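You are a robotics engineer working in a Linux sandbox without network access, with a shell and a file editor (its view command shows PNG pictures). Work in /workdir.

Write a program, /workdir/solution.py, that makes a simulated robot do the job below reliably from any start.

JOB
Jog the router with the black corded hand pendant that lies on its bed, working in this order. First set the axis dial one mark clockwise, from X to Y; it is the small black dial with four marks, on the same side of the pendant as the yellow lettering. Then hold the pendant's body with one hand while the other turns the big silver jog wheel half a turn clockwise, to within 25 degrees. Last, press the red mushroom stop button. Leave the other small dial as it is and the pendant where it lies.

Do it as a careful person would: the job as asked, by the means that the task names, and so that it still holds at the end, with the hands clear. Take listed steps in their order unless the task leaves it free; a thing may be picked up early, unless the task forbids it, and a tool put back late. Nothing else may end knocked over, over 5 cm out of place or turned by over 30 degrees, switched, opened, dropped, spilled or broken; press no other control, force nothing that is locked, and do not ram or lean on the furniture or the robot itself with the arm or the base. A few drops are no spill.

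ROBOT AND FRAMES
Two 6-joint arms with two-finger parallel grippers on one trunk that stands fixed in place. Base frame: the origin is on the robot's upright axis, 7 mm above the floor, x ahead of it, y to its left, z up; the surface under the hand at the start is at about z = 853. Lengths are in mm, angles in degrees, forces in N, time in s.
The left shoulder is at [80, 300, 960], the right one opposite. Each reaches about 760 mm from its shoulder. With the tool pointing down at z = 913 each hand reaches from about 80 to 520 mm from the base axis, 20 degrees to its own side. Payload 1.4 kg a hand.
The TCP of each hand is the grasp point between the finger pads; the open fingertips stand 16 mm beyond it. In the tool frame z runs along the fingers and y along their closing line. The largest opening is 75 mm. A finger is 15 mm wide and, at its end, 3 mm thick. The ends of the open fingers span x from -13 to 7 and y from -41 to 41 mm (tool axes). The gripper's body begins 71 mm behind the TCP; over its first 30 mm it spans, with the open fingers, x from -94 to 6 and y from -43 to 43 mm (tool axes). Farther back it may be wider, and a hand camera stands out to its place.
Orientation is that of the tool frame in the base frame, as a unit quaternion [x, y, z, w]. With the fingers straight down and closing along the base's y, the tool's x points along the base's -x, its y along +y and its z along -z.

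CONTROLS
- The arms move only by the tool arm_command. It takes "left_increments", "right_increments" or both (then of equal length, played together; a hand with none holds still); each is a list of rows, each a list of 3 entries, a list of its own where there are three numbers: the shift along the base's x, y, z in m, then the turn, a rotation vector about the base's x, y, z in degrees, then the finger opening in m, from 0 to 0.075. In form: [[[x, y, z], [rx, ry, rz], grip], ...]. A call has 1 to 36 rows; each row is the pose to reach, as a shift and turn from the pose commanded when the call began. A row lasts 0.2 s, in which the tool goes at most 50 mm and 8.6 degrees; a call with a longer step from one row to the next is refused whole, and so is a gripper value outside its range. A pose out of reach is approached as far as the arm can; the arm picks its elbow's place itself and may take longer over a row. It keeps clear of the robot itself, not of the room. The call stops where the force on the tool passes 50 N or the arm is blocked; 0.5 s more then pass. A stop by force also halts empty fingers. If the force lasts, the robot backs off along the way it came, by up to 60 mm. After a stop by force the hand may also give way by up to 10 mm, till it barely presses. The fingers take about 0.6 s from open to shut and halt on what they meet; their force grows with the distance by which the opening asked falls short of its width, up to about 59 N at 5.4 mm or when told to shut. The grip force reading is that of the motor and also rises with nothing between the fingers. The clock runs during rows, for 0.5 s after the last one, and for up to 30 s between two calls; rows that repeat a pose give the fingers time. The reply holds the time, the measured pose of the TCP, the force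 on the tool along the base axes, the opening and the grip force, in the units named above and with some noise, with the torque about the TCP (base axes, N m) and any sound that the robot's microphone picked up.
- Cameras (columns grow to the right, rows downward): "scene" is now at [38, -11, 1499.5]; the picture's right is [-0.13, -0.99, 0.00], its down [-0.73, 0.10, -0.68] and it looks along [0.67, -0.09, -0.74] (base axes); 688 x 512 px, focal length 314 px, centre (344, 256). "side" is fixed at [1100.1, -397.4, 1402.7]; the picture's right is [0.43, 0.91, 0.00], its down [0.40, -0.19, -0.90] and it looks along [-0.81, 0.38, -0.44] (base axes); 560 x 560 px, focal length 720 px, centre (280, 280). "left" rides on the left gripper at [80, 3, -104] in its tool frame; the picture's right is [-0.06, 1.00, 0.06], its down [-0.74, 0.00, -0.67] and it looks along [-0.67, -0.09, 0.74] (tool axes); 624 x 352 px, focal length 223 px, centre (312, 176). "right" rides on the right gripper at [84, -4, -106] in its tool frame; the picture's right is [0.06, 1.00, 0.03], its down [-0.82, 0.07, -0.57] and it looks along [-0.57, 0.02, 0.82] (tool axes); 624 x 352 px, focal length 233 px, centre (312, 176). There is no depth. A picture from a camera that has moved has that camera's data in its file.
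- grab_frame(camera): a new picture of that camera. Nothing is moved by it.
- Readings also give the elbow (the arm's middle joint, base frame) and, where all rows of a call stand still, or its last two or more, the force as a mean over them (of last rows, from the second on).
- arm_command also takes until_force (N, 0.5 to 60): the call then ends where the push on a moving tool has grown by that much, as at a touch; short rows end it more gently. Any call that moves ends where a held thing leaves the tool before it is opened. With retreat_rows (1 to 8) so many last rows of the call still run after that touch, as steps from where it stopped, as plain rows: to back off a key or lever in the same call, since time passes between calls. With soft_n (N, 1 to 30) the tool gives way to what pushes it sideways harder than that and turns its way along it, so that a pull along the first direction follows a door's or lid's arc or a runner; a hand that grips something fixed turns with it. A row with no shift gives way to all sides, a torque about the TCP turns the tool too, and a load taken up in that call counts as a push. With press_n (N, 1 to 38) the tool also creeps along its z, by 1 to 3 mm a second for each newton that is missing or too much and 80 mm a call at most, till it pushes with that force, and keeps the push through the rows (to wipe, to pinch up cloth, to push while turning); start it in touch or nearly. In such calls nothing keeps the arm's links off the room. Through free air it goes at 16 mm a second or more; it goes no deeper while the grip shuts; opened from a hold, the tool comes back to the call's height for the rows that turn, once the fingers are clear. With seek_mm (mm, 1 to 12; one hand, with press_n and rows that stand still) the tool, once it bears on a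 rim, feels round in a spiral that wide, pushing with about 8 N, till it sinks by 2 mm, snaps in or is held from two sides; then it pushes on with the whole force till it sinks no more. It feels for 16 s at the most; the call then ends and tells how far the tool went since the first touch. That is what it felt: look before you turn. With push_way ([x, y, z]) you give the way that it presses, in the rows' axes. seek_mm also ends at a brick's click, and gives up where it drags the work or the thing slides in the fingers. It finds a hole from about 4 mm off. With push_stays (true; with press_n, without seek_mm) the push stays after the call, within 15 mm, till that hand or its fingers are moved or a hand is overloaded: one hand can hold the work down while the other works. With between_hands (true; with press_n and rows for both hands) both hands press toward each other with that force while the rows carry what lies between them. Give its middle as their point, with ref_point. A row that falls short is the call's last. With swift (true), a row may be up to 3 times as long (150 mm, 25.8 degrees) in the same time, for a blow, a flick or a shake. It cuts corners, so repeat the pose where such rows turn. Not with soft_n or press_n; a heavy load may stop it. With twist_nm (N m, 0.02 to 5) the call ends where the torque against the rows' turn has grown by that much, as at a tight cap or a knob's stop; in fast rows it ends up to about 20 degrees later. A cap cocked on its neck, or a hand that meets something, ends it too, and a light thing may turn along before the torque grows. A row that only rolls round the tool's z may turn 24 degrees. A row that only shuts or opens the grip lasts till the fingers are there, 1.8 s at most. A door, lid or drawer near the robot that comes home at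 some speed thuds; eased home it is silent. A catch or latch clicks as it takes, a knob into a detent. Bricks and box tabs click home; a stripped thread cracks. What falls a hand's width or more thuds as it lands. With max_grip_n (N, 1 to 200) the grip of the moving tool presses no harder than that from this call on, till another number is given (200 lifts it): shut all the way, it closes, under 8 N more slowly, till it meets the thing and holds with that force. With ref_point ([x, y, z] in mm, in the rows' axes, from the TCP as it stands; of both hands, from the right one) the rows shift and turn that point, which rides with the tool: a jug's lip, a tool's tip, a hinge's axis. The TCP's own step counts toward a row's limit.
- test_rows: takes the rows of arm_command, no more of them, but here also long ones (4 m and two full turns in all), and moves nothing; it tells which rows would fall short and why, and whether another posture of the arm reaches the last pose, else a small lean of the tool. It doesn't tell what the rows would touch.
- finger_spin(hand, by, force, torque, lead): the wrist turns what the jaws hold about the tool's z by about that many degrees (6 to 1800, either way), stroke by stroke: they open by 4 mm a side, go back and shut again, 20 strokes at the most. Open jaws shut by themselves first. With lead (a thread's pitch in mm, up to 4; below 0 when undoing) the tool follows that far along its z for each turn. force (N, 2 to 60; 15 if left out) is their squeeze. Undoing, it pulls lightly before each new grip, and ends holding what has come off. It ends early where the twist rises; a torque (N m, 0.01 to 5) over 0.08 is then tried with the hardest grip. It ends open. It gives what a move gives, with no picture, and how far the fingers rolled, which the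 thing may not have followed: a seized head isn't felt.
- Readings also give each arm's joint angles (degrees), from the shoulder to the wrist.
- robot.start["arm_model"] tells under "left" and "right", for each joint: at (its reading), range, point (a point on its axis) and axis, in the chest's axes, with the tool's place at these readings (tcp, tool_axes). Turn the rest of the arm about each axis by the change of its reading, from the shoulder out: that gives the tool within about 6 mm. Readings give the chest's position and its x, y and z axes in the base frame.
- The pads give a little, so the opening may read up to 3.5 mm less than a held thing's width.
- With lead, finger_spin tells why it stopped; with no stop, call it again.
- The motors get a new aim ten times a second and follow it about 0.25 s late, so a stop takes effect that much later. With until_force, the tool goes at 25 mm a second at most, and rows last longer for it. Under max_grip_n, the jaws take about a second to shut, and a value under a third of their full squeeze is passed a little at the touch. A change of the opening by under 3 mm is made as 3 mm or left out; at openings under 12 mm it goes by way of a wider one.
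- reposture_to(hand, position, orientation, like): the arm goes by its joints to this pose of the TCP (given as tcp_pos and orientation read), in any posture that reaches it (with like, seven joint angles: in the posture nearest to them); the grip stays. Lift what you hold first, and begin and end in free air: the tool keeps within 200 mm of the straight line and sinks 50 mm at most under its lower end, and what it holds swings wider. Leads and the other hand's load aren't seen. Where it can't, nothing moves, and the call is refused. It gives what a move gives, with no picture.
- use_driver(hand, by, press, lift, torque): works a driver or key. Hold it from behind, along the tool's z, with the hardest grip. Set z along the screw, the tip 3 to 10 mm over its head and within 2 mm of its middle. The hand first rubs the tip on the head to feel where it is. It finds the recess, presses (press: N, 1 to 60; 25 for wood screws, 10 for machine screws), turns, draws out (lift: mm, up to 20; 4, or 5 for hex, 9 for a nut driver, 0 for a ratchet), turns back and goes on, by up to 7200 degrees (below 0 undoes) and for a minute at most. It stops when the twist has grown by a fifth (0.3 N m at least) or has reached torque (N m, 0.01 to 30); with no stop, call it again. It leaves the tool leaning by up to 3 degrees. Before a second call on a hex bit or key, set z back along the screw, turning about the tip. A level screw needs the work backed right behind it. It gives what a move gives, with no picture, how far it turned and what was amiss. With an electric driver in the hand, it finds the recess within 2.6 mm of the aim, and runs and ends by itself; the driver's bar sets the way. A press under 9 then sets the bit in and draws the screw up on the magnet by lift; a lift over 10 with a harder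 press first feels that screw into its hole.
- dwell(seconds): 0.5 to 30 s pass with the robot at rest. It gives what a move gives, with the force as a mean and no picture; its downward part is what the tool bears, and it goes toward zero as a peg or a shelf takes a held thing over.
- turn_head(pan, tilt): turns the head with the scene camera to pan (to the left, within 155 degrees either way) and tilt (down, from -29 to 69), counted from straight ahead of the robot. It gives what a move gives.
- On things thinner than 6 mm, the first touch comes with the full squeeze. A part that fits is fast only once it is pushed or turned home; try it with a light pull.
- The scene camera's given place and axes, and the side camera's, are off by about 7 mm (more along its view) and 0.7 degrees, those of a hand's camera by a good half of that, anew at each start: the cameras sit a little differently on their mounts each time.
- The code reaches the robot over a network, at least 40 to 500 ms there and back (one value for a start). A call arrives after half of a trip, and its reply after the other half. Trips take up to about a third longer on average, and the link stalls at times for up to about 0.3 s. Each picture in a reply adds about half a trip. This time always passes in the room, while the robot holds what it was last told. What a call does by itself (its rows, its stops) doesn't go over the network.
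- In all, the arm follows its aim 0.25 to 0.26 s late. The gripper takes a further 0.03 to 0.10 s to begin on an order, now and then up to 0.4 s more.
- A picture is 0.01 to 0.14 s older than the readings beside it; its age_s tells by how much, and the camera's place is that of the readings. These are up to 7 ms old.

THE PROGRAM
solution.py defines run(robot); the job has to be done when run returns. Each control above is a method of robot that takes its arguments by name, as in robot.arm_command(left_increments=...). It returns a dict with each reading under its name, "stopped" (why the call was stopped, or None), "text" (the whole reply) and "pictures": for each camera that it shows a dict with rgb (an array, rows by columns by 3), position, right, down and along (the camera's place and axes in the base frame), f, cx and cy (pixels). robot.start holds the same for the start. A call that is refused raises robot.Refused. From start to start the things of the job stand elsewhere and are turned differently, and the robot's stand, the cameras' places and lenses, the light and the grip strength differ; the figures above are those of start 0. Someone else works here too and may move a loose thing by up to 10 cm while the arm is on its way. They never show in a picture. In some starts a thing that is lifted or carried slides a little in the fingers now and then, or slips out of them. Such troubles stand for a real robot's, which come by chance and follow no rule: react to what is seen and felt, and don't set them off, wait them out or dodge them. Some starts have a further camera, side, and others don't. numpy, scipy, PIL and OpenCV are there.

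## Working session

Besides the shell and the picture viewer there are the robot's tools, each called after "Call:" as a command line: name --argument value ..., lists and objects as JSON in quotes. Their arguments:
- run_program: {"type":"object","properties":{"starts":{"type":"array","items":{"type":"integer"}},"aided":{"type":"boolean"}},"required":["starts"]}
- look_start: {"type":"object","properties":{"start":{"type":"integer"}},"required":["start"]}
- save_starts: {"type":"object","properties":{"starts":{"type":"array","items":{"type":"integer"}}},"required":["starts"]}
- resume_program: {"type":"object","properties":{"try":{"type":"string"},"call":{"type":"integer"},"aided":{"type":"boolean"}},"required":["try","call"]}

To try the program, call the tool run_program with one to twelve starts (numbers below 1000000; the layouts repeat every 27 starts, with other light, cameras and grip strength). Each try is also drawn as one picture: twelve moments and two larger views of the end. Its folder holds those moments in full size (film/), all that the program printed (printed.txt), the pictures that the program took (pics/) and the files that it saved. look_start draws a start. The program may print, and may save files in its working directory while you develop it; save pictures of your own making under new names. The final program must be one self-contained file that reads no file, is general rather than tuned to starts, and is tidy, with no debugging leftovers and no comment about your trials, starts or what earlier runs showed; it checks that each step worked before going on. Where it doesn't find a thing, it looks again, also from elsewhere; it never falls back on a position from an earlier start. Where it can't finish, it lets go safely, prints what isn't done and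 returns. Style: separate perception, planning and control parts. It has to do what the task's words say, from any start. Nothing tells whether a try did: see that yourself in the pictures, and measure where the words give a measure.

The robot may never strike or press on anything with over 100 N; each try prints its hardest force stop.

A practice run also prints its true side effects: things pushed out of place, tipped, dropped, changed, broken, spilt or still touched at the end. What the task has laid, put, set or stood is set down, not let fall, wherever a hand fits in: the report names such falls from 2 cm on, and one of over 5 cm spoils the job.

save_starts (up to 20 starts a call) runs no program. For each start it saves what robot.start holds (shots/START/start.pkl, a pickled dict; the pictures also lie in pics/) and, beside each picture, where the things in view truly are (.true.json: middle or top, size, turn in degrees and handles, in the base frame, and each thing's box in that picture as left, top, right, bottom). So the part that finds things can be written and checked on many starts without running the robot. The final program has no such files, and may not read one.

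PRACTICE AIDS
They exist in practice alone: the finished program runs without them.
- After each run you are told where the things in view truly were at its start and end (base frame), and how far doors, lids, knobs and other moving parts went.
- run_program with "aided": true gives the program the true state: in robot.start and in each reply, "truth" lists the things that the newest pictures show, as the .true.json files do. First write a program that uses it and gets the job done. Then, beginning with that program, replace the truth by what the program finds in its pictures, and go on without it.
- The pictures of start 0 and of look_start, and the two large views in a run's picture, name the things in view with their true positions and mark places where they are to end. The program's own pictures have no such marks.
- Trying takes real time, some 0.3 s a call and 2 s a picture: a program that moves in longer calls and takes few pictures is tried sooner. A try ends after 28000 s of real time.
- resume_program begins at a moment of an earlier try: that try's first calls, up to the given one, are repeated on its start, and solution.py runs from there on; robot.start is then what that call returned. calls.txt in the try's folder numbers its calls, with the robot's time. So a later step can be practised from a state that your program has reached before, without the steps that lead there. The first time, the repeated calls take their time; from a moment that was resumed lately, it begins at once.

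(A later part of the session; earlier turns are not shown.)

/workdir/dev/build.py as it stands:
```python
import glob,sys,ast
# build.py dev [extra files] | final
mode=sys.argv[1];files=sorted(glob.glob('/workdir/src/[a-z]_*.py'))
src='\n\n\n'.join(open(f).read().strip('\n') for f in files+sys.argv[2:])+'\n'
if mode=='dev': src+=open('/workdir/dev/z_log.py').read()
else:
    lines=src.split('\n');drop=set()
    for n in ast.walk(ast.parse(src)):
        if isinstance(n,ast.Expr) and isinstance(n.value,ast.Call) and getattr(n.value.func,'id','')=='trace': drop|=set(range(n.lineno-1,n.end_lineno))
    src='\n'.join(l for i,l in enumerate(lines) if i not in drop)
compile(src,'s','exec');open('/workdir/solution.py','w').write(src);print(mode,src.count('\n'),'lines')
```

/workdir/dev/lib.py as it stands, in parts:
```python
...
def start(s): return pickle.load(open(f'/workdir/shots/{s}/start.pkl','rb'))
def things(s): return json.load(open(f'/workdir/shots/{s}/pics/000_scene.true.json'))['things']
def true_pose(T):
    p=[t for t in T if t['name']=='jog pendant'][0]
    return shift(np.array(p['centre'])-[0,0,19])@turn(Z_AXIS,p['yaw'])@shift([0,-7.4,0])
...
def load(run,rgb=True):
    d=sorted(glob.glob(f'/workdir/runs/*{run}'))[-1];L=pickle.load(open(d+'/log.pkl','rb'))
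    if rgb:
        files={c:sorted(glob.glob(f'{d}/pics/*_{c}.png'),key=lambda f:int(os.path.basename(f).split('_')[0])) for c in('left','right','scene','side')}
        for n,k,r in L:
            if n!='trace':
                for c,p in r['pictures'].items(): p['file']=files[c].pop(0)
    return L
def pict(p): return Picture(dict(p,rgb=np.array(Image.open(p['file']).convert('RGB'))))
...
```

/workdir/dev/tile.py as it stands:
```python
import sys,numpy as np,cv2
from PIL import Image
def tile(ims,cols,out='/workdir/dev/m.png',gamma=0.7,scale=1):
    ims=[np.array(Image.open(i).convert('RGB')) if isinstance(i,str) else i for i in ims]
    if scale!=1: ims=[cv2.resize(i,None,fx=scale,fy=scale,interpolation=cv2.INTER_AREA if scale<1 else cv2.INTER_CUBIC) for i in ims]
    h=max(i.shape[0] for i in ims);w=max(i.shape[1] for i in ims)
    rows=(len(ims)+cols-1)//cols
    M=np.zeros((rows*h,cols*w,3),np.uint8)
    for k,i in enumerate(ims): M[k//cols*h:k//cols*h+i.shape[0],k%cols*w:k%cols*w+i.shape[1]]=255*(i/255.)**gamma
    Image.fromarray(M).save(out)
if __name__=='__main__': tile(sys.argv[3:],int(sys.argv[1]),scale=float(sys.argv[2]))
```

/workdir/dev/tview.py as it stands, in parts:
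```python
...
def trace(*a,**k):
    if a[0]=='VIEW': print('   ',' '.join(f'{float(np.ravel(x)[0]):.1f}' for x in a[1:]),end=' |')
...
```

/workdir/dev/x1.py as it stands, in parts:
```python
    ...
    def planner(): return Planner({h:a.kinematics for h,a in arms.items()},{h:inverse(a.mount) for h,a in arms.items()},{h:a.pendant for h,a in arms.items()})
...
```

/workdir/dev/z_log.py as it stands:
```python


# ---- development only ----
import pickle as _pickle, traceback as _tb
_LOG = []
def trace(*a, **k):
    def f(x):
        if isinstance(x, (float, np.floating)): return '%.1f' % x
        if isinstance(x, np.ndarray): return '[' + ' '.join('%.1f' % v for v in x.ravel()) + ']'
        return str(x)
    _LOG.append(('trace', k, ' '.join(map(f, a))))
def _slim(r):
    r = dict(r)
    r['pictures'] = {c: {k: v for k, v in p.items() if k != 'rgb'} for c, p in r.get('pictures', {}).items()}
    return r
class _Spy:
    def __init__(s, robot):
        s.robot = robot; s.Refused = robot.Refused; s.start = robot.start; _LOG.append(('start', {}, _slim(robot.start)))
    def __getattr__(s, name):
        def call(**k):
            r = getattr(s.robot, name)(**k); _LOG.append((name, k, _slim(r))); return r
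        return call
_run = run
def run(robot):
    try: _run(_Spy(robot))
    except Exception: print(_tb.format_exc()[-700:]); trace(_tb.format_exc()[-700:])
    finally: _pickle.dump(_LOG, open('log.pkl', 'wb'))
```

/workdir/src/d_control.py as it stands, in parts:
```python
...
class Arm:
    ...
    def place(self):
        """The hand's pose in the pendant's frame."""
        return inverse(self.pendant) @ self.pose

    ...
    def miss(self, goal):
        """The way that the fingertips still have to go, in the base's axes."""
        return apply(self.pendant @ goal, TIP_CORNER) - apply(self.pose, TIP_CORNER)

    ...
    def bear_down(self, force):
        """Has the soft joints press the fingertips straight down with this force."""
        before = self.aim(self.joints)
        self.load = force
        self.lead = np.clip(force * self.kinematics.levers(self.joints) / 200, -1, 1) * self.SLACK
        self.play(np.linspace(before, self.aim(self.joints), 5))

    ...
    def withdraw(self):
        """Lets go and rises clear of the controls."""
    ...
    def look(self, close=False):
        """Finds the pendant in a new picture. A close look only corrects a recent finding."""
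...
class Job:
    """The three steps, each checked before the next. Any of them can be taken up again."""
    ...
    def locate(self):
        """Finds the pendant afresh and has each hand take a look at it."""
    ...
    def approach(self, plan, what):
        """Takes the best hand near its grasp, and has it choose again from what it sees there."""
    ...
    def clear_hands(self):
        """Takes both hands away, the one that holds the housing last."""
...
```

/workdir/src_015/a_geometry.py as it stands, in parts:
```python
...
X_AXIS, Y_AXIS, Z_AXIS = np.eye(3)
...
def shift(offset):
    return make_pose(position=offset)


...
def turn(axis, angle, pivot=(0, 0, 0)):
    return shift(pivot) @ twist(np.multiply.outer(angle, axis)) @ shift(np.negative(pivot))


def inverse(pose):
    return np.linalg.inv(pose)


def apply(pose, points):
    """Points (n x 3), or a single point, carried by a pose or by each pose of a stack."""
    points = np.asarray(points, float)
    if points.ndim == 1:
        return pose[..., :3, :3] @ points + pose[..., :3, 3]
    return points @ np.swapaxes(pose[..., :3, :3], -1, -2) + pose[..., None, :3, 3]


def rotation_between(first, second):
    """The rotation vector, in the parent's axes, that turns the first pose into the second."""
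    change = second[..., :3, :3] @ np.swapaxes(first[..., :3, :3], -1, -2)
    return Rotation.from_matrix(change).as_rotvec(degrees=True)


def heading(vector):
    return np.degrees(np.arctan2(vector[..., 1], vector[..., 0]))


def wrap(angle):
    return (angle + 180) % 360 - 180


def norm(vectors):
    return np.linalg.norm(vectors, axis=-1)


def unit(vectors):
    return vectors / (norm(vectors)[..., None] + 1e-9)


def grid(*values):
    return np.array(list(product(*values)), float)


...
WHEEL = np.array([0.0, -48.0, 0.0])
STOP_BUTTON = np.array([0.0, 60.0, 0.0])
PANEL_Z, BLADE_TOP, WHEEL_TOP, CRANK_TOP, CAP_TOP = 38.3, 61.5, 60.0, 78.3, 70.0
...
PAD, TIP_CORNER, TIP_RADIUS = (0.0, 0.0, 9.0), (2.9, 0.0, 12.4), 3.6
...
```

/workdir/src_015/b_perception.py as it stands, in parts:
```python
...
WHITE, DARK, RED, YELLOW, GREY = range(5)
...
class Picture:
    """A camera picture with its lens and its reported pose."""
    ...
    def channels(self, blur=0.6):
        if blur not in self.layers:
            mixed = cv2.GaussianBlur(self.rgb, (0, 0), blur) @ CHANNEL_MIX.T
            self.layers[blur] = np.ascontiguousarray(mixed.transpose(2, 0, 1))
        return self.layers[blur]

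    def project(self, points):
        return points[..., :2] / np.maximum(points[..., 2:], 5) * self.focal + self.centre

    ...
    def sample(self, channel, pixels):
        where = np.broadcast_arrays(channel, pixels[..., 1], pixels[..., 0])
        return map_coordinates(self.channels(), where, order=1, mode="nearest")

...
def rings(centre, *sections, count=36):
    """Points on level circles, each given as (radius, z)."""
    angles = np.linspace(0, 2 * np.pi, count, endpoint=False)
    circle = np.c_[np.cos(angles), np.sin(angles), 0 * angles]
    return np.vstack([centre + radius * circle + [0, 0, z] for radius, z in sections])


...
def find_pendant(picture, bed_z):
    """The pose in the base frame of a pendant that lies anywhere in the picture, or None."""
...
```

View /workdir/runs/017_start5403/film.png

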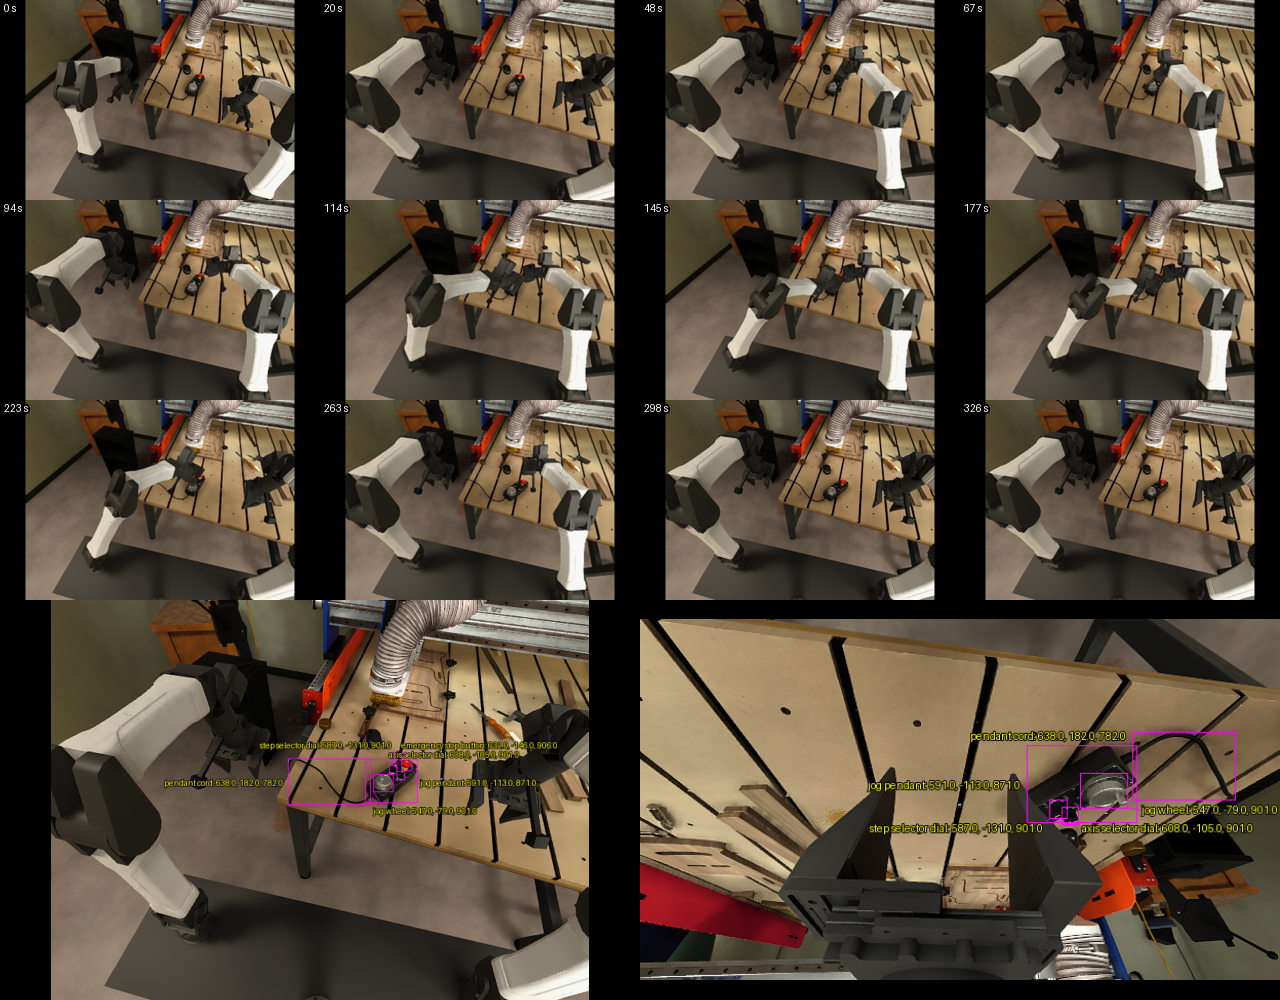

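```bash
cd /workdir/dev && cat pics.py lib.py | head -70; ls ../runs/017_start5403/pics | tail -22; python3 pics.py 017_start5403 2 1 688 512 158 170 172 174
```

```text
from lib import *
# pics.py RUN cols scale W H call...   (draws the last fit of each picture)
L=load(sys.argv[1]);cols=int(sys.argv[2]);s=float(sys.argv[3]);size=(int(sys.argv[4]),int(sys.argv[5]));want=[int(x) for x in sys.argv[6:]];i=-1;P={}
for n,k,r in L:
    if n=='trace':
        if 'fit' in k and i in P: P[i][1]=k
    else:
        i+=1
        if r.get('truth') and any(t['name']=='jog pendant' for t in r['truth']): TP=true_pose(r['truth'])
        if r['pictures']: P[i]=[list(r['pictures'].values())[0],None,globals().get('TP')]
ims=[]
for i in want:
    p,k,TP=P[abs(i)];pic=pict(p)
    if k and i>0: ims.append(draw(pic,k['fit'],k['solids'],s,size,extra=np.vstack([apply(inverse(k['fit']),x) for x in k['solids'][1:]]),label=str(i)))
    else:
        z=1 if k else 3
        c=pic.project(apply(k['fit'] if k else inverse(pic.pose)@TP,(0,0,45)));sz=np.array(size)/z;o=np.clip(c-sz/2,0,pic.size-sz);S=s*z
        ims.append(cv2.warpAffine(pic.rgb.astype(np.uint8),np.array([[S,0,-S*o[0]],[0,S,-S*o[1]]],float),(int(size[0]*s),int(size[1]*s)),flags=cv2.INTER_CUBIC))
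        cv2.putText(ims[-1],str(i),(3,12),0,.45,(0,255,255),1)
tile(ims,cols)
import glob,pickle,json,time,sys
for f in sorted(glob.glob('/workdir/src/[a-z]_*.py')): exec(compile(open(f).read(),f,'exec'))
np.set_printoptions(suppress=True,linewidth=200,precision=1)
def start(s): return pickle.load(open(f'/workdir/shots/{s}/start.pkl','rb'))
def things(s): return json.load(open(f'/workdir/shots/{s}/pics/000_scene.true.json'))['things']
def true_pose(T):
    p=[t for t in T if t['name']=='jog pendant'][0]
    return shift(np.array(p['centre'])-[0,0,19])@turn(Z_AXIS,p['yaw'])@shift([0,-7.4,0])
def desc(g,K,P):
    q=K[g.side].joints(P@g.pose)
    return f"{g.side[0]} w{g.width:.0f} c{g.cost:.1f} t{np.degrees(np.arccos(-g.pose[2,2])):.0f} b{wrap(heading(g.pose[:3,1])-90):.0f} l{np.degrees(np.arcsin(g.pose[2,1])):.0f} e{q[2]:.0f}"
from tile import tile
def draw(pic,pose,obst=(),s=1.3,size=(300,200),extra=None,focus=(0,0,38.),label=''):
    c=pic.project(apply(pose,focus));o=np.clip(c-np.array(size)/2,0,pic.size-size)
    im=cv2.warpAffine(pic.rgb.astype(np.uint8),np.array([[s,0,-s*o[0]],[0,s,-s*o[1]]],float),(int(size[0]*s),int(size[1]*s)),flags=cv2.INTER_CUBIC)
    for q in pic.project(apply(pose,pendant_edges(pic,pose,obst).points)): cv2.circle(im,tuple(np.round((q-o)*s).astype(int).tolist()),0 if s<1.2 else 1,(0,255,0),-1)
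    if extra is not None:
        for q in pic.project(apply(pose,extra)): cv2.circle(im,tuple(np.round((q-o)*s).astype(int).tolist()),1,(0,255,255),-1)
    cv2.putText(im,label,(3,im.shape[0]-5),0,.5,(0,255,255),1)
    return im
def toolpose(r,h): return make_pose(Rotation.from_quat(r[h+'_orientation']).as_matrix(),r[h+'_tcp_pos'])
import os,re
from PIL import Image
def trace(*a,**k): pass
def load(run,rgb=True):
    d=sorted(glob.glob(f'/workdir/runs/*{run}'))[-1];L=pickle.load(open(d+'/log.pkl','rb'))
    if rgb:
        files={c:sorted(glob.glob(f'{d}/pics/*_{c}.png'),key=lambda f:int(os.path.basename(f).split('_')[0])) for c in('left','right','scene','side')}
        for n,k,r in L:
            if n!='trace':
                for c,p in r['pictures'].items(): p['file']=files[c].pop(0)
    return L
def pict(p): return Picture(dict(p,rgb=np.array(Image.open(p['file']).convert('RGB'))))
def state(T):
    t={x['name']:x for x in T};g=lambda n,k:t.get(n,{}).get(k)
    return (g('jog pendant','centre'),g('jog pendant','yaw'),g('jog pendant','tilt'),g('axis selector dial','now'),g('step selector dial','now'),g('jog wheel','now'),g('emergency stop button','now'))
def looks(pattern):
    """accepted-or-not looks with truth: dicts run,i,p,fit,solids,support,count,dial,wheel,stop,kind"""
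    out=[]
    for d in sorted(x for p in pattern.split(',') for x in glob.glob(f'/workdir/runs/{p}')):
        if not os.path.exists(d+'/log.pkl'): continue
        L=load(os.path.basename(d));i=-1;cur=[-15,0,0];last={};w={}
        for n,k,r in L:
            if n=='trace':
                if 'fit' in k:
                    t=r.split();last[i]=dict(k,run=os.path.basename(d),i=i,p=p,kind=t[2],side=t[1],support=float(t[3]),count=int(t[4]),doubt=float(t[5]),dial=cur[0],wheel=cur[1],stop=cur[2],seen=seen,eye=inverse(k['fit'])[:3,3],reply=reply)
            else:
                i+=1
                if n=='arm_command': reply=r
                if r['pictures']:
204_left.json
204_left.png
206_scene.json
206_scene.png
208_left.json
208_left.png
210_scene.json
210_scene.png
212_left.json
212_left.png
214_scene.json
214_scene.png
216_left.json
216_left.png
218_scene.json
218_scene.png
220_left.json
220_left.png
222_scene.json
222_scene.png
224_left.json
224_left.png
```

```bash
cd /workdir/dev && cat > press.py <<'E'
import glob,pickle,sys,re
for f in sorted(glob.glob('/workdir/runs/'+sys.argv[1]+'/log.pkl')):
    L=pickle.load(open(f,'rb'));T=[r for n,k,r in L if n=='trace']
    idx=[i for i,t in enumerate(T) if t.startswith('press')]
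    if not idx: continue
    reach=[t for t in T[:idx[0]] if t.startswith('REACH')][-1]
    print(f.split('/')[-2],reach[6:],'|',T[idx[-1]])
E
python3 press.py '01[1-7]*'
```

```text
011_start1 left 0 3.5 44.0 [-16.6 43.9 45.4 43.4 -0.3 1.8] | press 6 [3.8 -1.7 8.9] [-9.1, 1.8, 4.7]
011_start10 right 0 2.1 28.0 [19.3 37.6 52.0 64.1 1.0 6.2] | press 3 [2.6 -0.5 5.8] [-1.3, -0.7, 3.9]
011_start24 left 0 4.2 52.0 [-22.7 47.1 46.5 36.7 -1.5 -4.0] | press 21 [5.8 -4.0 15.3] [-5.0, 1.7, 20.1]
011_start7 right 0 3.7 44.0 [19.7 47.1 43.0 46.4 0.6 2.1] | press 3 [3.8 2.3 6.9] [0.2, 0.0, 4.5]
011_start8 left 0 1.6 20.0 [-28.0 40.2 45.3 73.5 0.7 0.5] | press 3 [1.2 -1.1 6.5] [-2.5, 0.7, 3.1]
012_start11 left 0 4.9 60.0 [-26.2 49.7 48.3 22.0 1.9 0.7] | press 6 [-1.6 1.9 8.5] [3.8, -1.5, 6.1]
012_start12 right 0 2.4 32.0 [23.3 40.5 48.4 59.0 -0.0 -5.4] | press 6 [3.1 0.7 6.9] [-0.7, -1.3, 6.8]
012_start13 right 0 1.4 20.0 [21.5 36.0 51.6 70.7 -0.3 -4.1] | press 21 [4.1 1.6 11.2] [-0.2, 0.4, 20.4]
012_start14 left 0 2.5 32.0 [-25.2 41.5 45.5 63.6 -0.2 -1.5] | press 3 [2.0 -2.6 5.9] [2.5, -1.2, 5.3]
012_start15 right 0 2.4 32.0 [29.2 37.8 50.2 57.6 -0.7 0.5] | press 21 [4.3 1.2 13.1] [-2.6, -0.7, 18.1]
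012_start2 left 0 1.3 16.0 [-22.7 39.1 46.0 76.5 -0.6 -7.4] | press 6 [0.9 -1.4 7.5] [2.0, -1.7, 6.4]
012_start4 left 0 2.9 36.0 [-23.9 41.4 46.1 57.5 0.9 -1.2] | press 3 [3.1 -1.2 6.3] [-0.9, 0.7, 3.7]
012_start5 left 0 3.7 48.0 [-24.2 41.7 51.5 34.1 -0.1 1.0] | press 21 [5.5 0.0 17.5] [0.8, -0.9, 19.6]
012_start6 left 0 2.8 36.0 [-27.9 38.2 48.9 54.9 1.6 3.2] | press 3 [1.8 -0.6 5.9] [-3.0, 2.4, 1.2]
012_start9 left 0 2.8 36.0 [-32.6 38.8 48.7 55.1 1.3 -2.1] | press 21 [4.8 -2.2 15.0] [-2.6, 0.1, 20.9]
013_start12 right 0 2.4 32.0 [23.3 40.2 48.9 58.6 -0.4 -5.8] | press 9 [2.8 0.7 7.8] -1.0 [2.2, 1.4, 10.0] 12.2
013_start14 left 0 2.6 32.0 [-25.4 41.9 44.7 64.1 -0.7 -2.3] | press 3 [2.1 -2.8 6.6] -1.8 [3.4, -1.8, 5.4] 12.4
013_start16 left 0 2.7 36.0 [-29.5 37.7 52.3 53.3 -0.7 -8.1] | press 6 [2.6 0.4 7.9] 0.9 [-5.0, 1.7, 5.1] 12.3
013_start17 right 0 4.7 56.0 [25.5 49.2 44.1 30.2 -1.6 -0.8] | press 3 [1.8 0.7 8.2] -0.1 [0.9, 0.5, 4.6] 11.5
013_start18 right 0 3.5 44.0 [18.0 44.7 45.0 46.0 -0.1 -2.7] | press 3 [1.6 2.7 7.3] 1.9 [-6.8, -2.6, 1.6] 12.5
013_start19 right 0 3.0 36.0 [28.3 41.8 44.3 59.5 -0.8 -4.2] | press 6 [0.6 1.8 6.6] 1.0 [1.8, 2.1, 6.7] 12.5
013_start20 right 0 2.8 36.0 [36.0 39.3 50.5 49.5 1.1 2.5] | press 6 [4.1 2.1 10.2] -0.4 [-3.6, -1.0, 3.4] 12.1
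013_start21 left 0 1.2 16.0 [-28.3 38.5 47.5 77.9 -0.3 0.2] | press 6 [1.6 -1.5 7.7] -0.4 [2.2, -0.9, 5.7] 12.0
013_start23 left 0 3.6 44.0 [-18.4 44.1 46.5 47.8 1.6 -0.6] | press 6 [2.3 -0.9 7.7] -0.3 [0.3, 0.3, 6.5] 11.9
013_start25 left 0 4.4 56.0 [-29.9 44.8 51.2 26.1 -0.6 -1.2] | press 3 [1.7 -0.9 7.9] 0.0 [0.7, 0.0, 4.2] 12.0
013_start26 left 0 3.7 48.0 [-30.9 42.7 48.6 38.1 -0.1 -2.9] | press 6 [1.7 -1.6 9.3] -0.9 [-3.9, 2.0, 5.9] 11.8
013_start5 left 0 3.8 48.0 [-24.1 42.4 49.9 35.0 0.9 2.0] | press 20 [4.7 -0.3 19.3] 1.9 [1.5, -0.7, 19.4] 12.9
014_start1007 left 0 1.6 20.0 [-27.9 40.2 45.3 73.8 -0.4 -2.2] | press 6 [2.3 -0.6 8.4] 0.5 [-3.2, 2.4, 2.8] 12.2
014_start1018 right 0 3.1 40.0 [28.5 38.6 51.3 51.8 -0.5 -4.0] | press 20 [5.6 2.7 13.1] -1.0 [-1.7, -1.0, 19.1] 11.7
014_start46 right 0 3.1 40.0 [28.7 37.9 52.3 51.5 1.8 -0.8] | press 12 [2.1 2.5 8.8] 0.9 [-0.1, -0.5, 12.8] 12.2
014_start49 left 0 5.2 64.0 [-23.0 50.3 48.6 16.6 -1.8 0.5] | press 12 [0.3 0.7 13.7] 0.9 [-3.2, 0.2, 11.0] 12.4
014_start51 left 0 4.2 52.0 [-22.6 46.6 47.2 36.5 -2.1 -4.7] | press 6 [-0.0 -1.2 8.4] -1.5 [-1.3, -0.2, 7.1] 11.8
014_start55 left 0 3.5 44.0 [-17.1 42.9 47.4 42.2 -1.9 -0.6] | press 6 [2.6 1.1 9.5] 2.0 [-7.8, 3.3, 4.4] 12.4
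014_start57 right 0 4.5 56.0 [16.0 45.6 51.1 23.7 -1.7 -4.0] | press 3 [2.1 1.2 7.7] 0.0 [-3.2, -0.3, 2.1] 11.8
014_start78 left 0 4.3 52.0 [-21.6 47.2 45.8 37.4 2.4 -1.1] | press 9 [-0.4 -1.7 9.7] -2.1 [-2.0, 0.3, 8.2] 12.2
015_start2002 left 0 2.9 36.0 [-24.1 42.1 45.1 57.4 -0.6 -3.6] | press 3 [1.3 -0.1 6.5] 0.2 [2.4, -1.2, 5.1] 12.6
015_start2007 right 0 3.0 40.0 [32.1 39.6 50.3 53.2 -0.2 1.9] | press 6 [2.1 -0.6 6.9] -1.5 [-4.1, -2.8, 5.0] 12.1
015_start2013 left 0 3.1 40.0 [-37.7 40.7 48.6 45.8 -1.1 0.2] | press 6 [0.7 -0.1 9.2] 0.4 [-5.0, 2.4, 5.2] 11.8
015_start2021 left 0 3.8 48.0 [-18.1 43.9 49.0 41.9 1.7 -0.3] | press 6 [0.7 -0.1 7.4] -0.0 [-0.3, -0.6, 6.3] 12.0
017_start5401 left 0 3.5 44.0 [-16.5 43.8 45.4 43.4 0.2 1.8] | press 9 [2.4 -2.6 10.2] -1.6 [1.8, -0.8, 9.4] 12.4
017_start5403 right 0 4.3 52.0 [16.2 48.3 43.8 32.3 0.3 -2.9] | press 24 [23.4 6.8 49.7] -2.0 [-3.0, 0.9, 21.9] 12.0
017_start5407 right 0 3.8 48.0 [19.1 43.5 51.3 38.0 -2.2 -0.6] | press 6 [2.1 1.1 8.5] 0.5 [-3.9, -1.7, 4.9] 12.1
017_start5408 left 0 1.7 20.0 [-27.4 40.6 44.7 73.9 0.7 0.6] | press 3 [2.3 -2.4 6.8] -1.1 [-0.4, -0.5, 1.6] 11.8
```

View /workdir/dev/m.png

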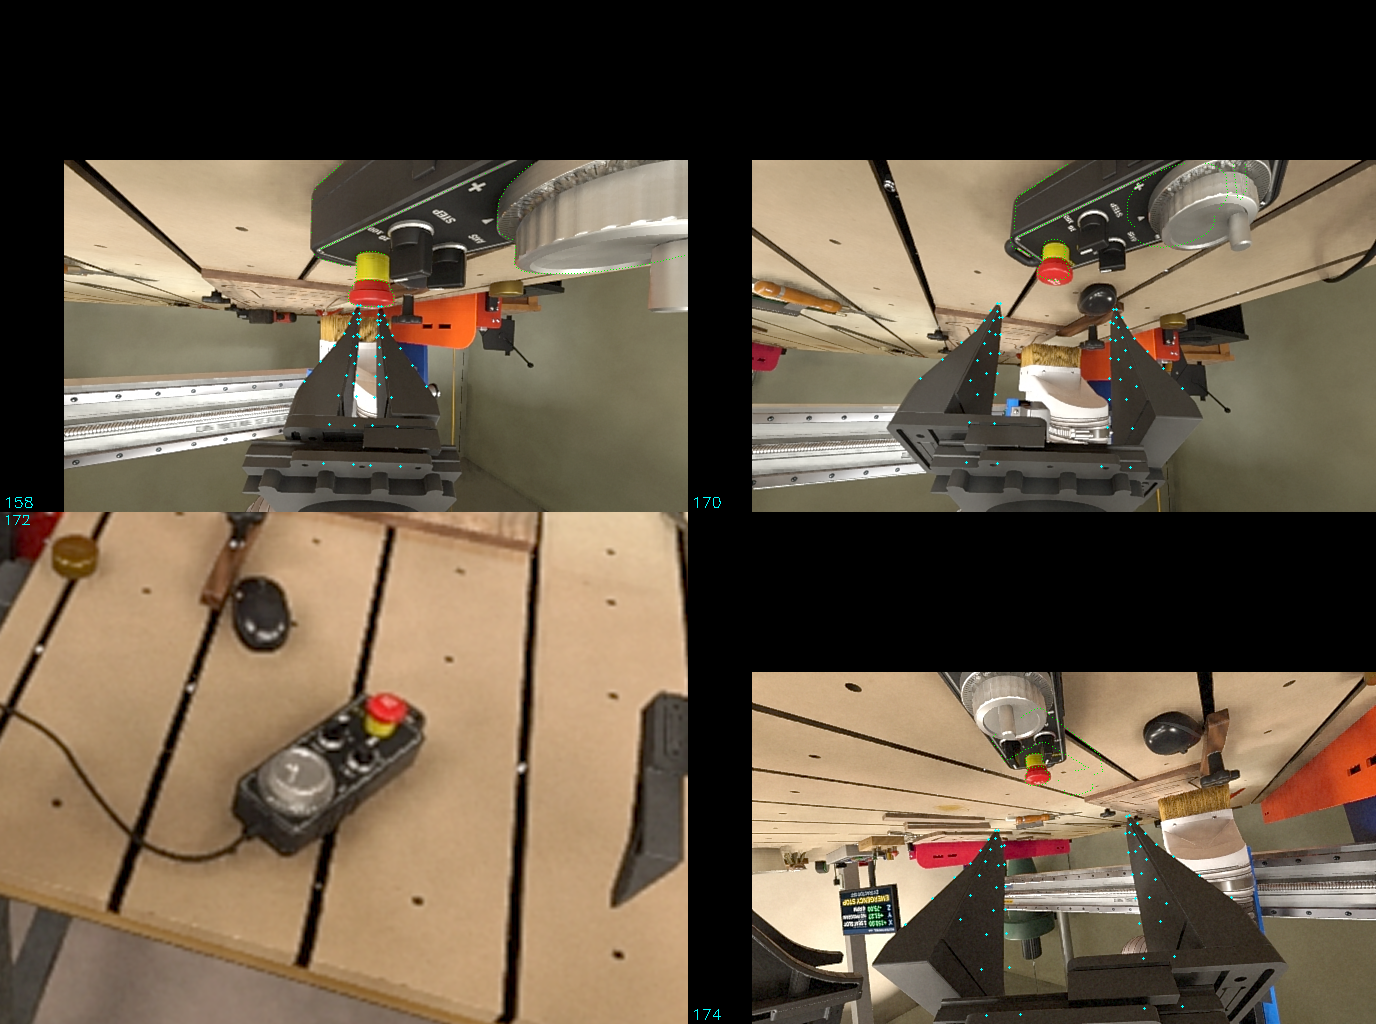

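```bash
cd /workdir/dev && cat > tfind.py <<'E'
from lib import *
L=load('017_start5403');i=-1
bed=L[0][2]['left_tcp_pos'][2]-30
_fp=fit_pose
def fit_pose(picture,guess,*a):
    f=_fp(picture,guess,*a);g=picture.pose@guess;p=picture.pose@f.pose
    print('   guess',g[:3,3],round(heading(g[:3,1])-90),'fit',p[:3,3],round(heading(p[:3,1])-90),round(f.support,2),f.count);return f
for n,k,r in L:
    if n=='trace': continue
    i+=1
    for c,p in r['pictures'].items():
        if c=='scene' and i>0:
            T=true_pose(r['truth']);print(i,c,'true',T[:3,3],round(heading(T[:3,1])-90));find_pendant(pict(p),bed)
E
python3 tfind.py; cat tper.py | head -40; ls ../shots | wc -l; ls ../shots | tr '\n' ' '
```

```text
3 scene true [ 629.2 -102.1  852. ] -113
172 scene true [ 585.2 -108.4  852. ] -128
176 scene true [ 585.2 -108.4  852. ] -128
180 scene true [ 585.2 -108.4  852. ] -128
184 scene true [ 585.2 -108.4  852. ] -128
188 scene true [ 585.2 -108.4  852. ] -128
192 scene true [ 585.2 -108.4  852. ] -128
from lib import *
E=[];F=[];t=time.time()
for s in range(40):
    st=start(s);P=true_pose(things(s));p=find_pendant(Picture(st['pictures']['scene']),857)
    if p is None: print(s,'none');continue
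    E.append(np.r_[p[:3,3]-P[:3,3],rotation_between(P,p)[2]])
    for h in('left','right'):
        pic=Picture(st['pictures'][h]);g=inverse(pic.pose)@toolpose(st,h);f=find_fingers(pic,g,75);F.append([f.support,f.doubt,*(f.pose-g)[:3,3]])
E=np.array(E);F=np.array(F);np.set_printoptions(precision=2);print(E.mean(0),E.std(0),abs(E).max(0),np.sort(F[:,0])[:8],F.mean(0),F.std(0),(time.time()-t)/40)
np.set_printoptions(precision=1)
for run in ('005_start4','005_start11','005_start14'):
    L=pickle.load(open(f'/workdir/runs/{run}/log.pkl','rb'));st=L[0][1];P=true_pose(st['truth']);p=find_pendant(Picture(st['pictures']['scene']),857);C={};R={'left':[],'right':[]}
    for h in R:
        pic=Picture(st['pictures'][h]);C[h]=find_fingers(pic,inverse(pic.pose)@toolpose(st,h),75).pose
    for tag,r in L[1:]:
        if tag=='go': last=r;continue
        h,d=list(r['pictures'].items())[0];pic=Picture(d);T=toolpose(last,h);t=time.time()
        f=track_pendant(pic,C[h]@inverse(T)@p,hand_solids(C[h],75),(0,0,55),True)
        true=P@inverse(f.pose)@C[h];R[h].append(np.r_[true[:3,3]-T[:3,3],rotation_between(T,true),f.support*100,f.count,f.doubt,time.time()-t])
    for h in R:
        a=np.array(R[h]);m=np.median(a,0);print(run,h,m)
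        for i,x in enumerate(a):
            if abs(x-m)[:3].max()>2.5 or abs(x-m)[3:6].max()>1.2: print('   ',i,x)
40
0 1 10 11 12 13 14 15 16 17 18 19 2 20 21 22 23 24 25 26 27 28 29 3 30 31 32 33 34 35 36 37 38 39 4 5 6 7 8 9 
```

```bash
cd /workdir/dev && sed -i 's/^for n,k,r in L:/import lib;lib.fit_pose=fit_pose\nfor n,k,r in L:/' tfind.py && python3 tfind.py
```

```text
3 scene true [ 629.2 -102.1  852. ] -113
   guess [641.2 -95.9 856.9] -111 fit [642.4 -92.5 855.1] -112 0.89 53
172 scene true [ 585.2 -108.4  852. ] -128
   guess [ 698.1 -145.4  856.9] 81 fit [ 698.9 -147.4  856.1] 79 0.53 32
176 scene true [ 585.2 -108.4  852. ] -128
   guess [ 698.3 -145.2  856.9] 81 fit [ 699.  -147.3  855.6] 79 0.55 32
180 scene true [ 585.2 -108.4  852. ] -128
   guess [ 698.1 -145.3  856.9] 81 fit [ 699.4 -144.6  856.8] 81 0.56 25
184 scene true [ 585.2 -108.4  852. ] -128
   guess [ 698.3 -145.2  856.9] 81 fit [ 699.4 -144.6  856.9] 81 0.56 25
188 scene true [ 585.2 -108.4  852. ] -128
   guess [ 698.3 -145.2  856.9] 81 fit [ 699.3 -144.7  856.6] 81 0.56 25
192 scene true [ 585.2 -108.4  852. ] -128
   guess [ 698.2 -145.3  856.9] 81 fit [ 699.  -147.5  856.3] 79 0.53 32
```

```bash
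cd /workdir/dev && cat > tfind2.py <<'E'
from lib import *
items=[]
for s in range(40):
    st=start(s);items.append((str(s),Picture(st['pictures']['scene']),true_pose(things(s))))
L=load('017_start5403');i=-1
for n,k,r in L:
    if n=='trace': continue
    i+=1
    if i in(3,172): items.append(('5403_%d'%i,pict(r['pictures']['scene']),true_pose(r['truth'])))
for name,pic,T in items:
    ch=pic.channels();count,_,stats,mid=cv2.connectedComponentsWithStats((ch[RED]>30).astype(np.uint8))
    c=pic.project(apply(inverse(pic.pose)@T,STOP_BUTTON+[0,0,64]));m=mid[1:][norm(mid[1:]-c).argmin()]
    ray=pic.ray(m);eye=pic.pose[:3,3];depth=(857+64-eye[2])/ray[2]
    H=np.arange(0,360,3);poses=inverse(pic.pose)@shift(eye+depth*ray)@turn(Z_AXIS,H)@shift(-STOP_BUTTON-[0,0,64])
    patches = ((DARK, -60, grid((-27, 27), np.arange(-10, 80, 8), [PANEL_Z])),
               (WHITE, 90, rings(WHEEL, (8, WHEEL_TOP), (17, WHEEL_TOP), count=8)),
               (GREY, -25, rings(WHEEL, (8, WHEEL_TOP), (17, WHEEL_TOP), count=8)))
    raw=np.array([pic.sample(c_,pic.project(apply(poses,p))).mean(1) for c_,l,p in patches])
    lk=sum(np.tanh((pic.sample(c_,pic.project(apply(poses,p)))-l)/25).mean(1) for c_,l,p in patches)
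    near=abs(wrap(H-(heading(T[:3,1])-90)))<25;j=np.where(near,lk,-9).argmax();k=np.where(~near,lk,-9).argmax()
    print(name,'true %.2f'%lk[j],raw[:,j].round(),'other %.2f'%lk[k],raw[:,k].round(),'red',pic.sample(RED,m[None]).round())
E
python3 tfind2.py
```

```text
0 true 1.47 [-55. 112.  -9.] other 0.33 [-50.  47.  -2.] red [96.]
1 true 1.55 [-72. 124.  -8.] other 0.45 [-75.  71.  -5.] red [104.]
2 true 1.92 [-54. 134.  -0.] other 0.73 [-52.  69.   2.] red [69.]
3 true 1.49 [-40.  98.  -6.] other 0.03 [-74. 117. -49.] red [69.]
4 true 1.66 [-62. 126.  -6.] other 0.50 [-66.  69.  -5.] red [82.]
5 true 1.35 [-68. 145. -16.] other 0.08 [-57.  48.  -7.] red [87.]
6 true 1.33 [-42.  91.   0.] other 0.42 [-35.  30.   1.] red [69.]
7 true 1.25 [-60. 129. -22.] other 0.07 [-58.  49.  -9.] red [82.]
8 true 2.18 [-29. 120.  -5.] other 0.22 [-52. 112. -50.] red [69.]
9 true 1.47 [-68. 137. -17.] other 0.35 [-77.  73. -10.] red [88.]
10 true 2.12 [-35. 125.  -8.] other -0.08 [-91. 133. -58.] red [70.]
11 true 1.52 [-71. 131. -11.] other 0.47 [-68.  68.  -6.] red [80.]
12 true 0.96 [-59. 125. -24.] other 0.16 [-46. 110. -65.] red [76.]
13 true 1.70 [-67. 134.  -9.] other 0.42 [-70.  72.  -6.] red [86.]
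14 true 1.05 [-46.  94. -12.] other -0.09 [-48. 102. -55.] red [61.]
15 true 1.42 [-65. 111.  -6.] other 0.19 [-44.  72. -40.] red [76.]
16 true 1.52 [-69. 132. -13.] other 0.43 [-72.  64.  -6.] red [78.]
17 true 1.48 [-35. 102. -12.] other 0.06 [-93. 143. -60.] red [94.]
18 true 1.74 [-44. 116.  -9.] other -0.23 [-91. 122. -65.] red [91.]
19 true 1.60 [-33. 107. -12.] other -0.14 [-52.  71. -40.] red [79.]
20 true 1.26 [-40. 100. -11.] other 0.32 [-39. 107. -49.] red [65.]
21 true 1.71 [-35. 108.  -5.] other 0.07 [-40.  97. -45.] red [64.]
22 true 1.88 [-58. 133.  -7.] other 0.91 [-60.  81.  -6.] red [82.]
23 true 1.64 [-51. 110.  -5.] other 0.50 [-45.  51.  -3.] red [68.]
24 true 1.13 [-78. 131. -17.] other 0.27 [-42. 117. -63.] red [86.]
25 true 1.52 [-50. 139. -20.] other 0.04 [-76. 143. -74.] red [89.]
26 true 1.32 [-71. 127. -17.] other 0.50 [-46. 142. -76.] red [97.]
27 true 1.15 [-47. 109. -19.] other 0.35 [-40.  41.  -9.] red [76.]
28 true 0.97 [-61. 106. -19.] other 0.11 [-66.  59. -12.] red [68.]
29 true 1.68 [-72. 155.  -8.] other 0.64 [-74.  86.  -4.] red [78.]
30 true 1.50 [-49. 114. -12.] other -0.29 [-108.  146.  -66.] red [73.]
31 true 1.24 [-66. 121. -19.] other 0.40 [-64.  71. -11.] red [89.]
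32 true 1.40 [-69. 135. -16.] other 0.09 [-63.  53.  -8.] red [93.]
33 true 1.10 [-50. 106. -18.] other 0.09 [-42.  30.  -8.] red [66.]
34 true 1.84 [-63. 142.  -6.] other 0.45 [-56.  61.  -2.] red [100.]
35 true 2.03 [-33. 124. -10.] other 0.19 [-34.  61. -29.] red [77.]
36 true 1.25 [-70. 120. -16.] other 0.10 [-60. 121. -73.] red [89.]
37 true 1.40 [-35. 100. -13.] other -0.15 [-91. 127. -65.] red [85.]
38 true 1.65 [-87. 202.  -3.] other 0.69 [-86. 100.  -3.] red [81.]
39 true 1.71 [-46. 117.  -7.] other 0.32 [-41.  93. -40.] red [78.]
5403_3 true 0.58 [-54. 107. -30.] other -0.39 [-112.  127.  -90.] red [94.]
5403_172 true 0.08 [-53.  90. -29.] other 0.17 [-66. 128. -90.] red [88.]
```

```bash
cd /workdir/dev && cat > x_press.py <<'E'
def _press_stop(self):
    arm, push = self.approach(self.planner.stop_pushes, "the stop button")
    arm.reach(push, 8)
    clicks = arm.clicks
    lay = arm.pendant
    way = unit(np.cross(push.pose[:3, 1], Z_AXIS))
    for force in (3, 6, 9, 12, 16, 20, 24, 29, 35):
        arm.bear_down(force)
        a = arm.miss(push.pose)
        arm.look(close=True)
        tip = apply(arm.place(), TIP_CORNER) - STOP_BUTTON
        trace("press", force, a, "tip fwd/side/z", np.array([tip @ way, tip[:2] @ push.pose[:2, 1], tip[2] - TIP_RADIUS]), "tilt", np.degrees(np.arccos(-arm.place()[2, 2])), "pend", apply(arm.pendant - lay, STOP_BUTTON), rotation_between(lay, arm.pendant), arm.reply[arm.side + "_force"], arm.clicks > clicks)
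    arm.withdraw()
def run(robot):
    job = Job(robot)
    job.locate()
    try: _press_stop(job)
    except Setback as e: print(e)
    job.clear_hands()
E
cd .. && python3 dev/build.py dev dev/x_press.py
```

```text
dev 1387 lines
```

Call:
run_program --starts '[5403,49,1018]' --aided true

```text
start 5403: the program ran to its end; ended at 53 s after 35 calls; force stops 0; side effects: none; picture: runs/018_start5403/film.png
truly, at the start (base frame, mm): axis selector dial middle [650.0, -93.0, 901.0], turned to -15.0 degrees (shut -45.0, open 45.0); jog pendant middle [636.0, -105.0, 871.0], turned -113.0 degrees; jog wheel middle [585.0, -84.0, 901.0], turned to -0.0 degrees (shut 0.0, open 360.0); emergency stop button middle [684.0, -126.0, 910.0], slid to 0.0 (shut 0.0, open 4.0); pendant cord middle [642.0, 172.0, 787.0]; step selector dial middle [637.0, -124.0, 901.0], turned to 0.0 degrees (shut -35.0, open 35.0); seat slat middle [705.0, -612.0, 858.0], turned 2.0 degrees
truly, at the end (base frame, mm): axis selector dial middle [650.0, -93.0, 901.0], turned to -15.0 degrees (shut -45.0, open 45.0); jog pendant middle [636.0, -105.0, 871.0], turned -113.0 degrees; jog wheel middle [585.0, -84.0, 901.0], turned to -0.0 degrees (shut 0.0, open 360.0); emergency stop button middle [684.0, -126.0, 906.0], slid to 4.5 (shut 0.0, open 4.0); step selector dial middle [637.0, -124.0, 901.0], turned to -0.0 degrees (shut -35.0, open 35.0); pendant cord middle [642.0, 172.0, 787.0]
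truly, parts that move: axis selector dial turns from -45 (shut) to 45 (open) degrees: -15 at the start, -15 to -15 on the way, -15 at the end; jog wheel turns from 0 (shut) to 360 (open) degrees: -0 at the start, -0 to -0 on the way, -0 at the end; emergency stop button slides from 0 (shut) to 4 (open) mm: 0 at the start, 0 to 4.5 on the way, 4.5 at the end; step selector dial turns from -35 (shut) to 35 (open) degrees: 0 at the start, 0 to 0 on the way, -0 at the end; primary mouse button slides from 0 (shut) to 2 (open) mm: -0 at the start, -0 to -0 on the way, -0 at the end; scroll wheel turns from 0 (shut) to 360 (open) degrees: 0 at the start, 0 to 0 on the way, 0 at the end; secondary mouse button slides from 0 (shut) to 2 (open) mm: -0 at the start, -0 to -0 on the way, -0 at the end; wooden clamp knob turns from -180 (shut) to 1800 (open) degrees: -128 at the start, -128 to -128 on the way, -128 at the end
the right arm was stopped: stopped in row 5 (right hand): the arm was blocked (hand on something outside); the commanded pose is now the measured one

start 49: the program ran to its end; ended at 54 s after 35 calls; force stops 0; side effects: none; picture: runs/018_start49/film.png
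truly, at the start (base frame, mm): axis selector dial middle [673.0, -12.0, 912.0], turned to -15.0 degrees (shut -45.0, open 45.0); jog pendant middle [691.0, -17.0, 882.0], turned 11.0 degrees; jog wheel middle [701.0, -72.0, 912.0], turned to -0.0 degrees (shut 0.0, open 360.0); emergency stop button middle [682.0, 34.0, 921.0], slid to 0.0 (shut 0.0, open 4.0); pendant cord middle [674.0, 105.0, 839.0]; brass setting block middle [780.0, 191.0, 873.0], turned -90.0 degrees; step selector dial middle [706.0, -6.0, 912.0], turned to 0.0 degrees (shut -35.0, open 35.0)
truly, at the end (base frame, mm): axis selector dial middle [674.0, -12.0, 912.0], turned to -15.0 degrees (shut -45.0, open 45.0); jog pendant middle [691.0, -18.0, 882.0], turned 11.0 degrees; jog wheel middle [702.0, -72.0, 912.0], turned to -0.0 degrees (shut 0.0, open 360.0); emergency stop button middle [682.0, 34.0, 916.0], slid to 4.5 (shut 0.0, open 4.0); pendant cord middle [674.0, 105.0, 839.0]; brass setting block middle [780.0, 191.0, 873.0], turned -90.0 degrees; step selector dial middle [706.0, -6.0, 912.0], turned to -0.0 degrees (shut -35.0, open 35.0)
truly, parts that move: axis selector dial turns from -45 (shut) to 45 (open) degrees: -15 at the start, -15 to -15 on the way, -15 at the end; jog wheel turns from 0 (shut) to 360 (open) degrees: -0 at the start, -0 to -0 on the way, -0 at the end; emergency stop button slides from 0 (shut) to 4 (open) mm: 0 at the start, 0 to 4.5 on the way, 4.5 at the end; step selector dial turns from -35 (shut) to 35 (open) degrees: 0 at the start, 0 to 0 on the way, -0 at the end; wooden clamp knob turns from -180 (shut) to 1800 (open) degrees: -128 at the start, -128 to -128 on the way, -128 at the end; secondary mouse button slides from 0 (shut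) to 2 (open) mm: -0 at the start, -0 to -0 on the way, -0 at the end; wooden clamp arm turns from 0 (shut) to 80 (open) degrees: 0 at the start, 0 to 0 on the way, 0 at the end; scroll wheel turns from 0 (shut) to 360 (open) degrees: 0 at the start, 0 to 0 on the way, 0 at the end
the left arm was stopped: stopped in row 5 (left hand): the arm was blocked (hand on something outside); the commanded pose is now the measured one

start 1018: the program ran to its end; ended at 60 s after 35 calls; force stops 0; side effects: none; picture: runs/018_start1018/film.png
truly, at the start (base frame, mm): axis selector dial middle [586.0, -55.0, 917.0], turned to -15.0 degrees (shut -45.0, open 45.0); jog pendant middle [597.0, -39.0, 887.0], turned 84.0 degrees; jog wheel middle [652.0, -45.0, 917.0], turned to -0.0 degrees (shut 0.0, open 360.0); emergency stop button middle [545.0, -33.0, 926.0], slid to 0.0 (shut 0.0, open 4.0); pendant cord middle [708.0, 172.0, 800.0]; step selector dial middle [590.0, -22.0, 917.0], turned to -0.0 degrees (shut -35.0, open 35.0); brass setting block middle [767.0, 175.0, 877.0], turned -91.0 degrees
truly, at the end (base frame, mm): axis selector dial middle [586.0, -55.0, 917.0], turned to -15.0 degrees (shut -45.0, open 45.0); jog pendant middle [597.0, -39.0, 887.0], turned 84.0 degrees; jog wheel middle [651.0, -45.0, 917.0], turned to 0.0 degrees (shut 0.0, open 360.0); emergency stop button middle [544.0, -34.0, 921.0], slid to 4.5 (shut 0.0, open 4.0); step selector dial middle [590.0, -22.0, 917.0], turned to 0.0 degrees (shut -35.0, open 35.0); pendant cord middle [708.0, 172.0, 800.0]; brass setting block middle [767.0, 175.0, 877.0], turned -91.0 degrees
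truly, parts that move: axis selector dial turns from -45 (shut) to 45 (open) degrees: -15 at the start, -15 to -15 on the way, -15 at the end; jog wheel turns from 0 (shut) to 360 (open) degrees: -0 at the start, -0 to -0 on the way, 0 at the end; emergency stop button slides from 0 (shut) to 4 (open) mm: 0 at the start, 0 to 4.5 on the way, 4.5 at the end; step selector dial turns from -35 (shut) to 35 (open) degrees: -0 at the start, -0 to -0 on the way, 0 at the end; wooden clamp knob turns from -180 (shut) to 1800 (open) degrees: -128 at the start, -128 to -128 on the way, -128 at the end; wooden clamp arm turns from 0 (shut) to 80 (open) degrees: 0 at the start, 0 to 0 on the way, 0 at the end; brush skirt slides from 0 (shut) to 30 (open) mm: -0 at the start, -0 to -0 on the way, -0 at the end; spindle head slides from -70 (shut) to 75 (open) mm: -0 at the start, -0 to -0 on the way, -0 at the end
the right arm was stopped: stopped in row 5 (right hand): the arm was blocked (hand on something outside); the commanded pose is now the measured one
```

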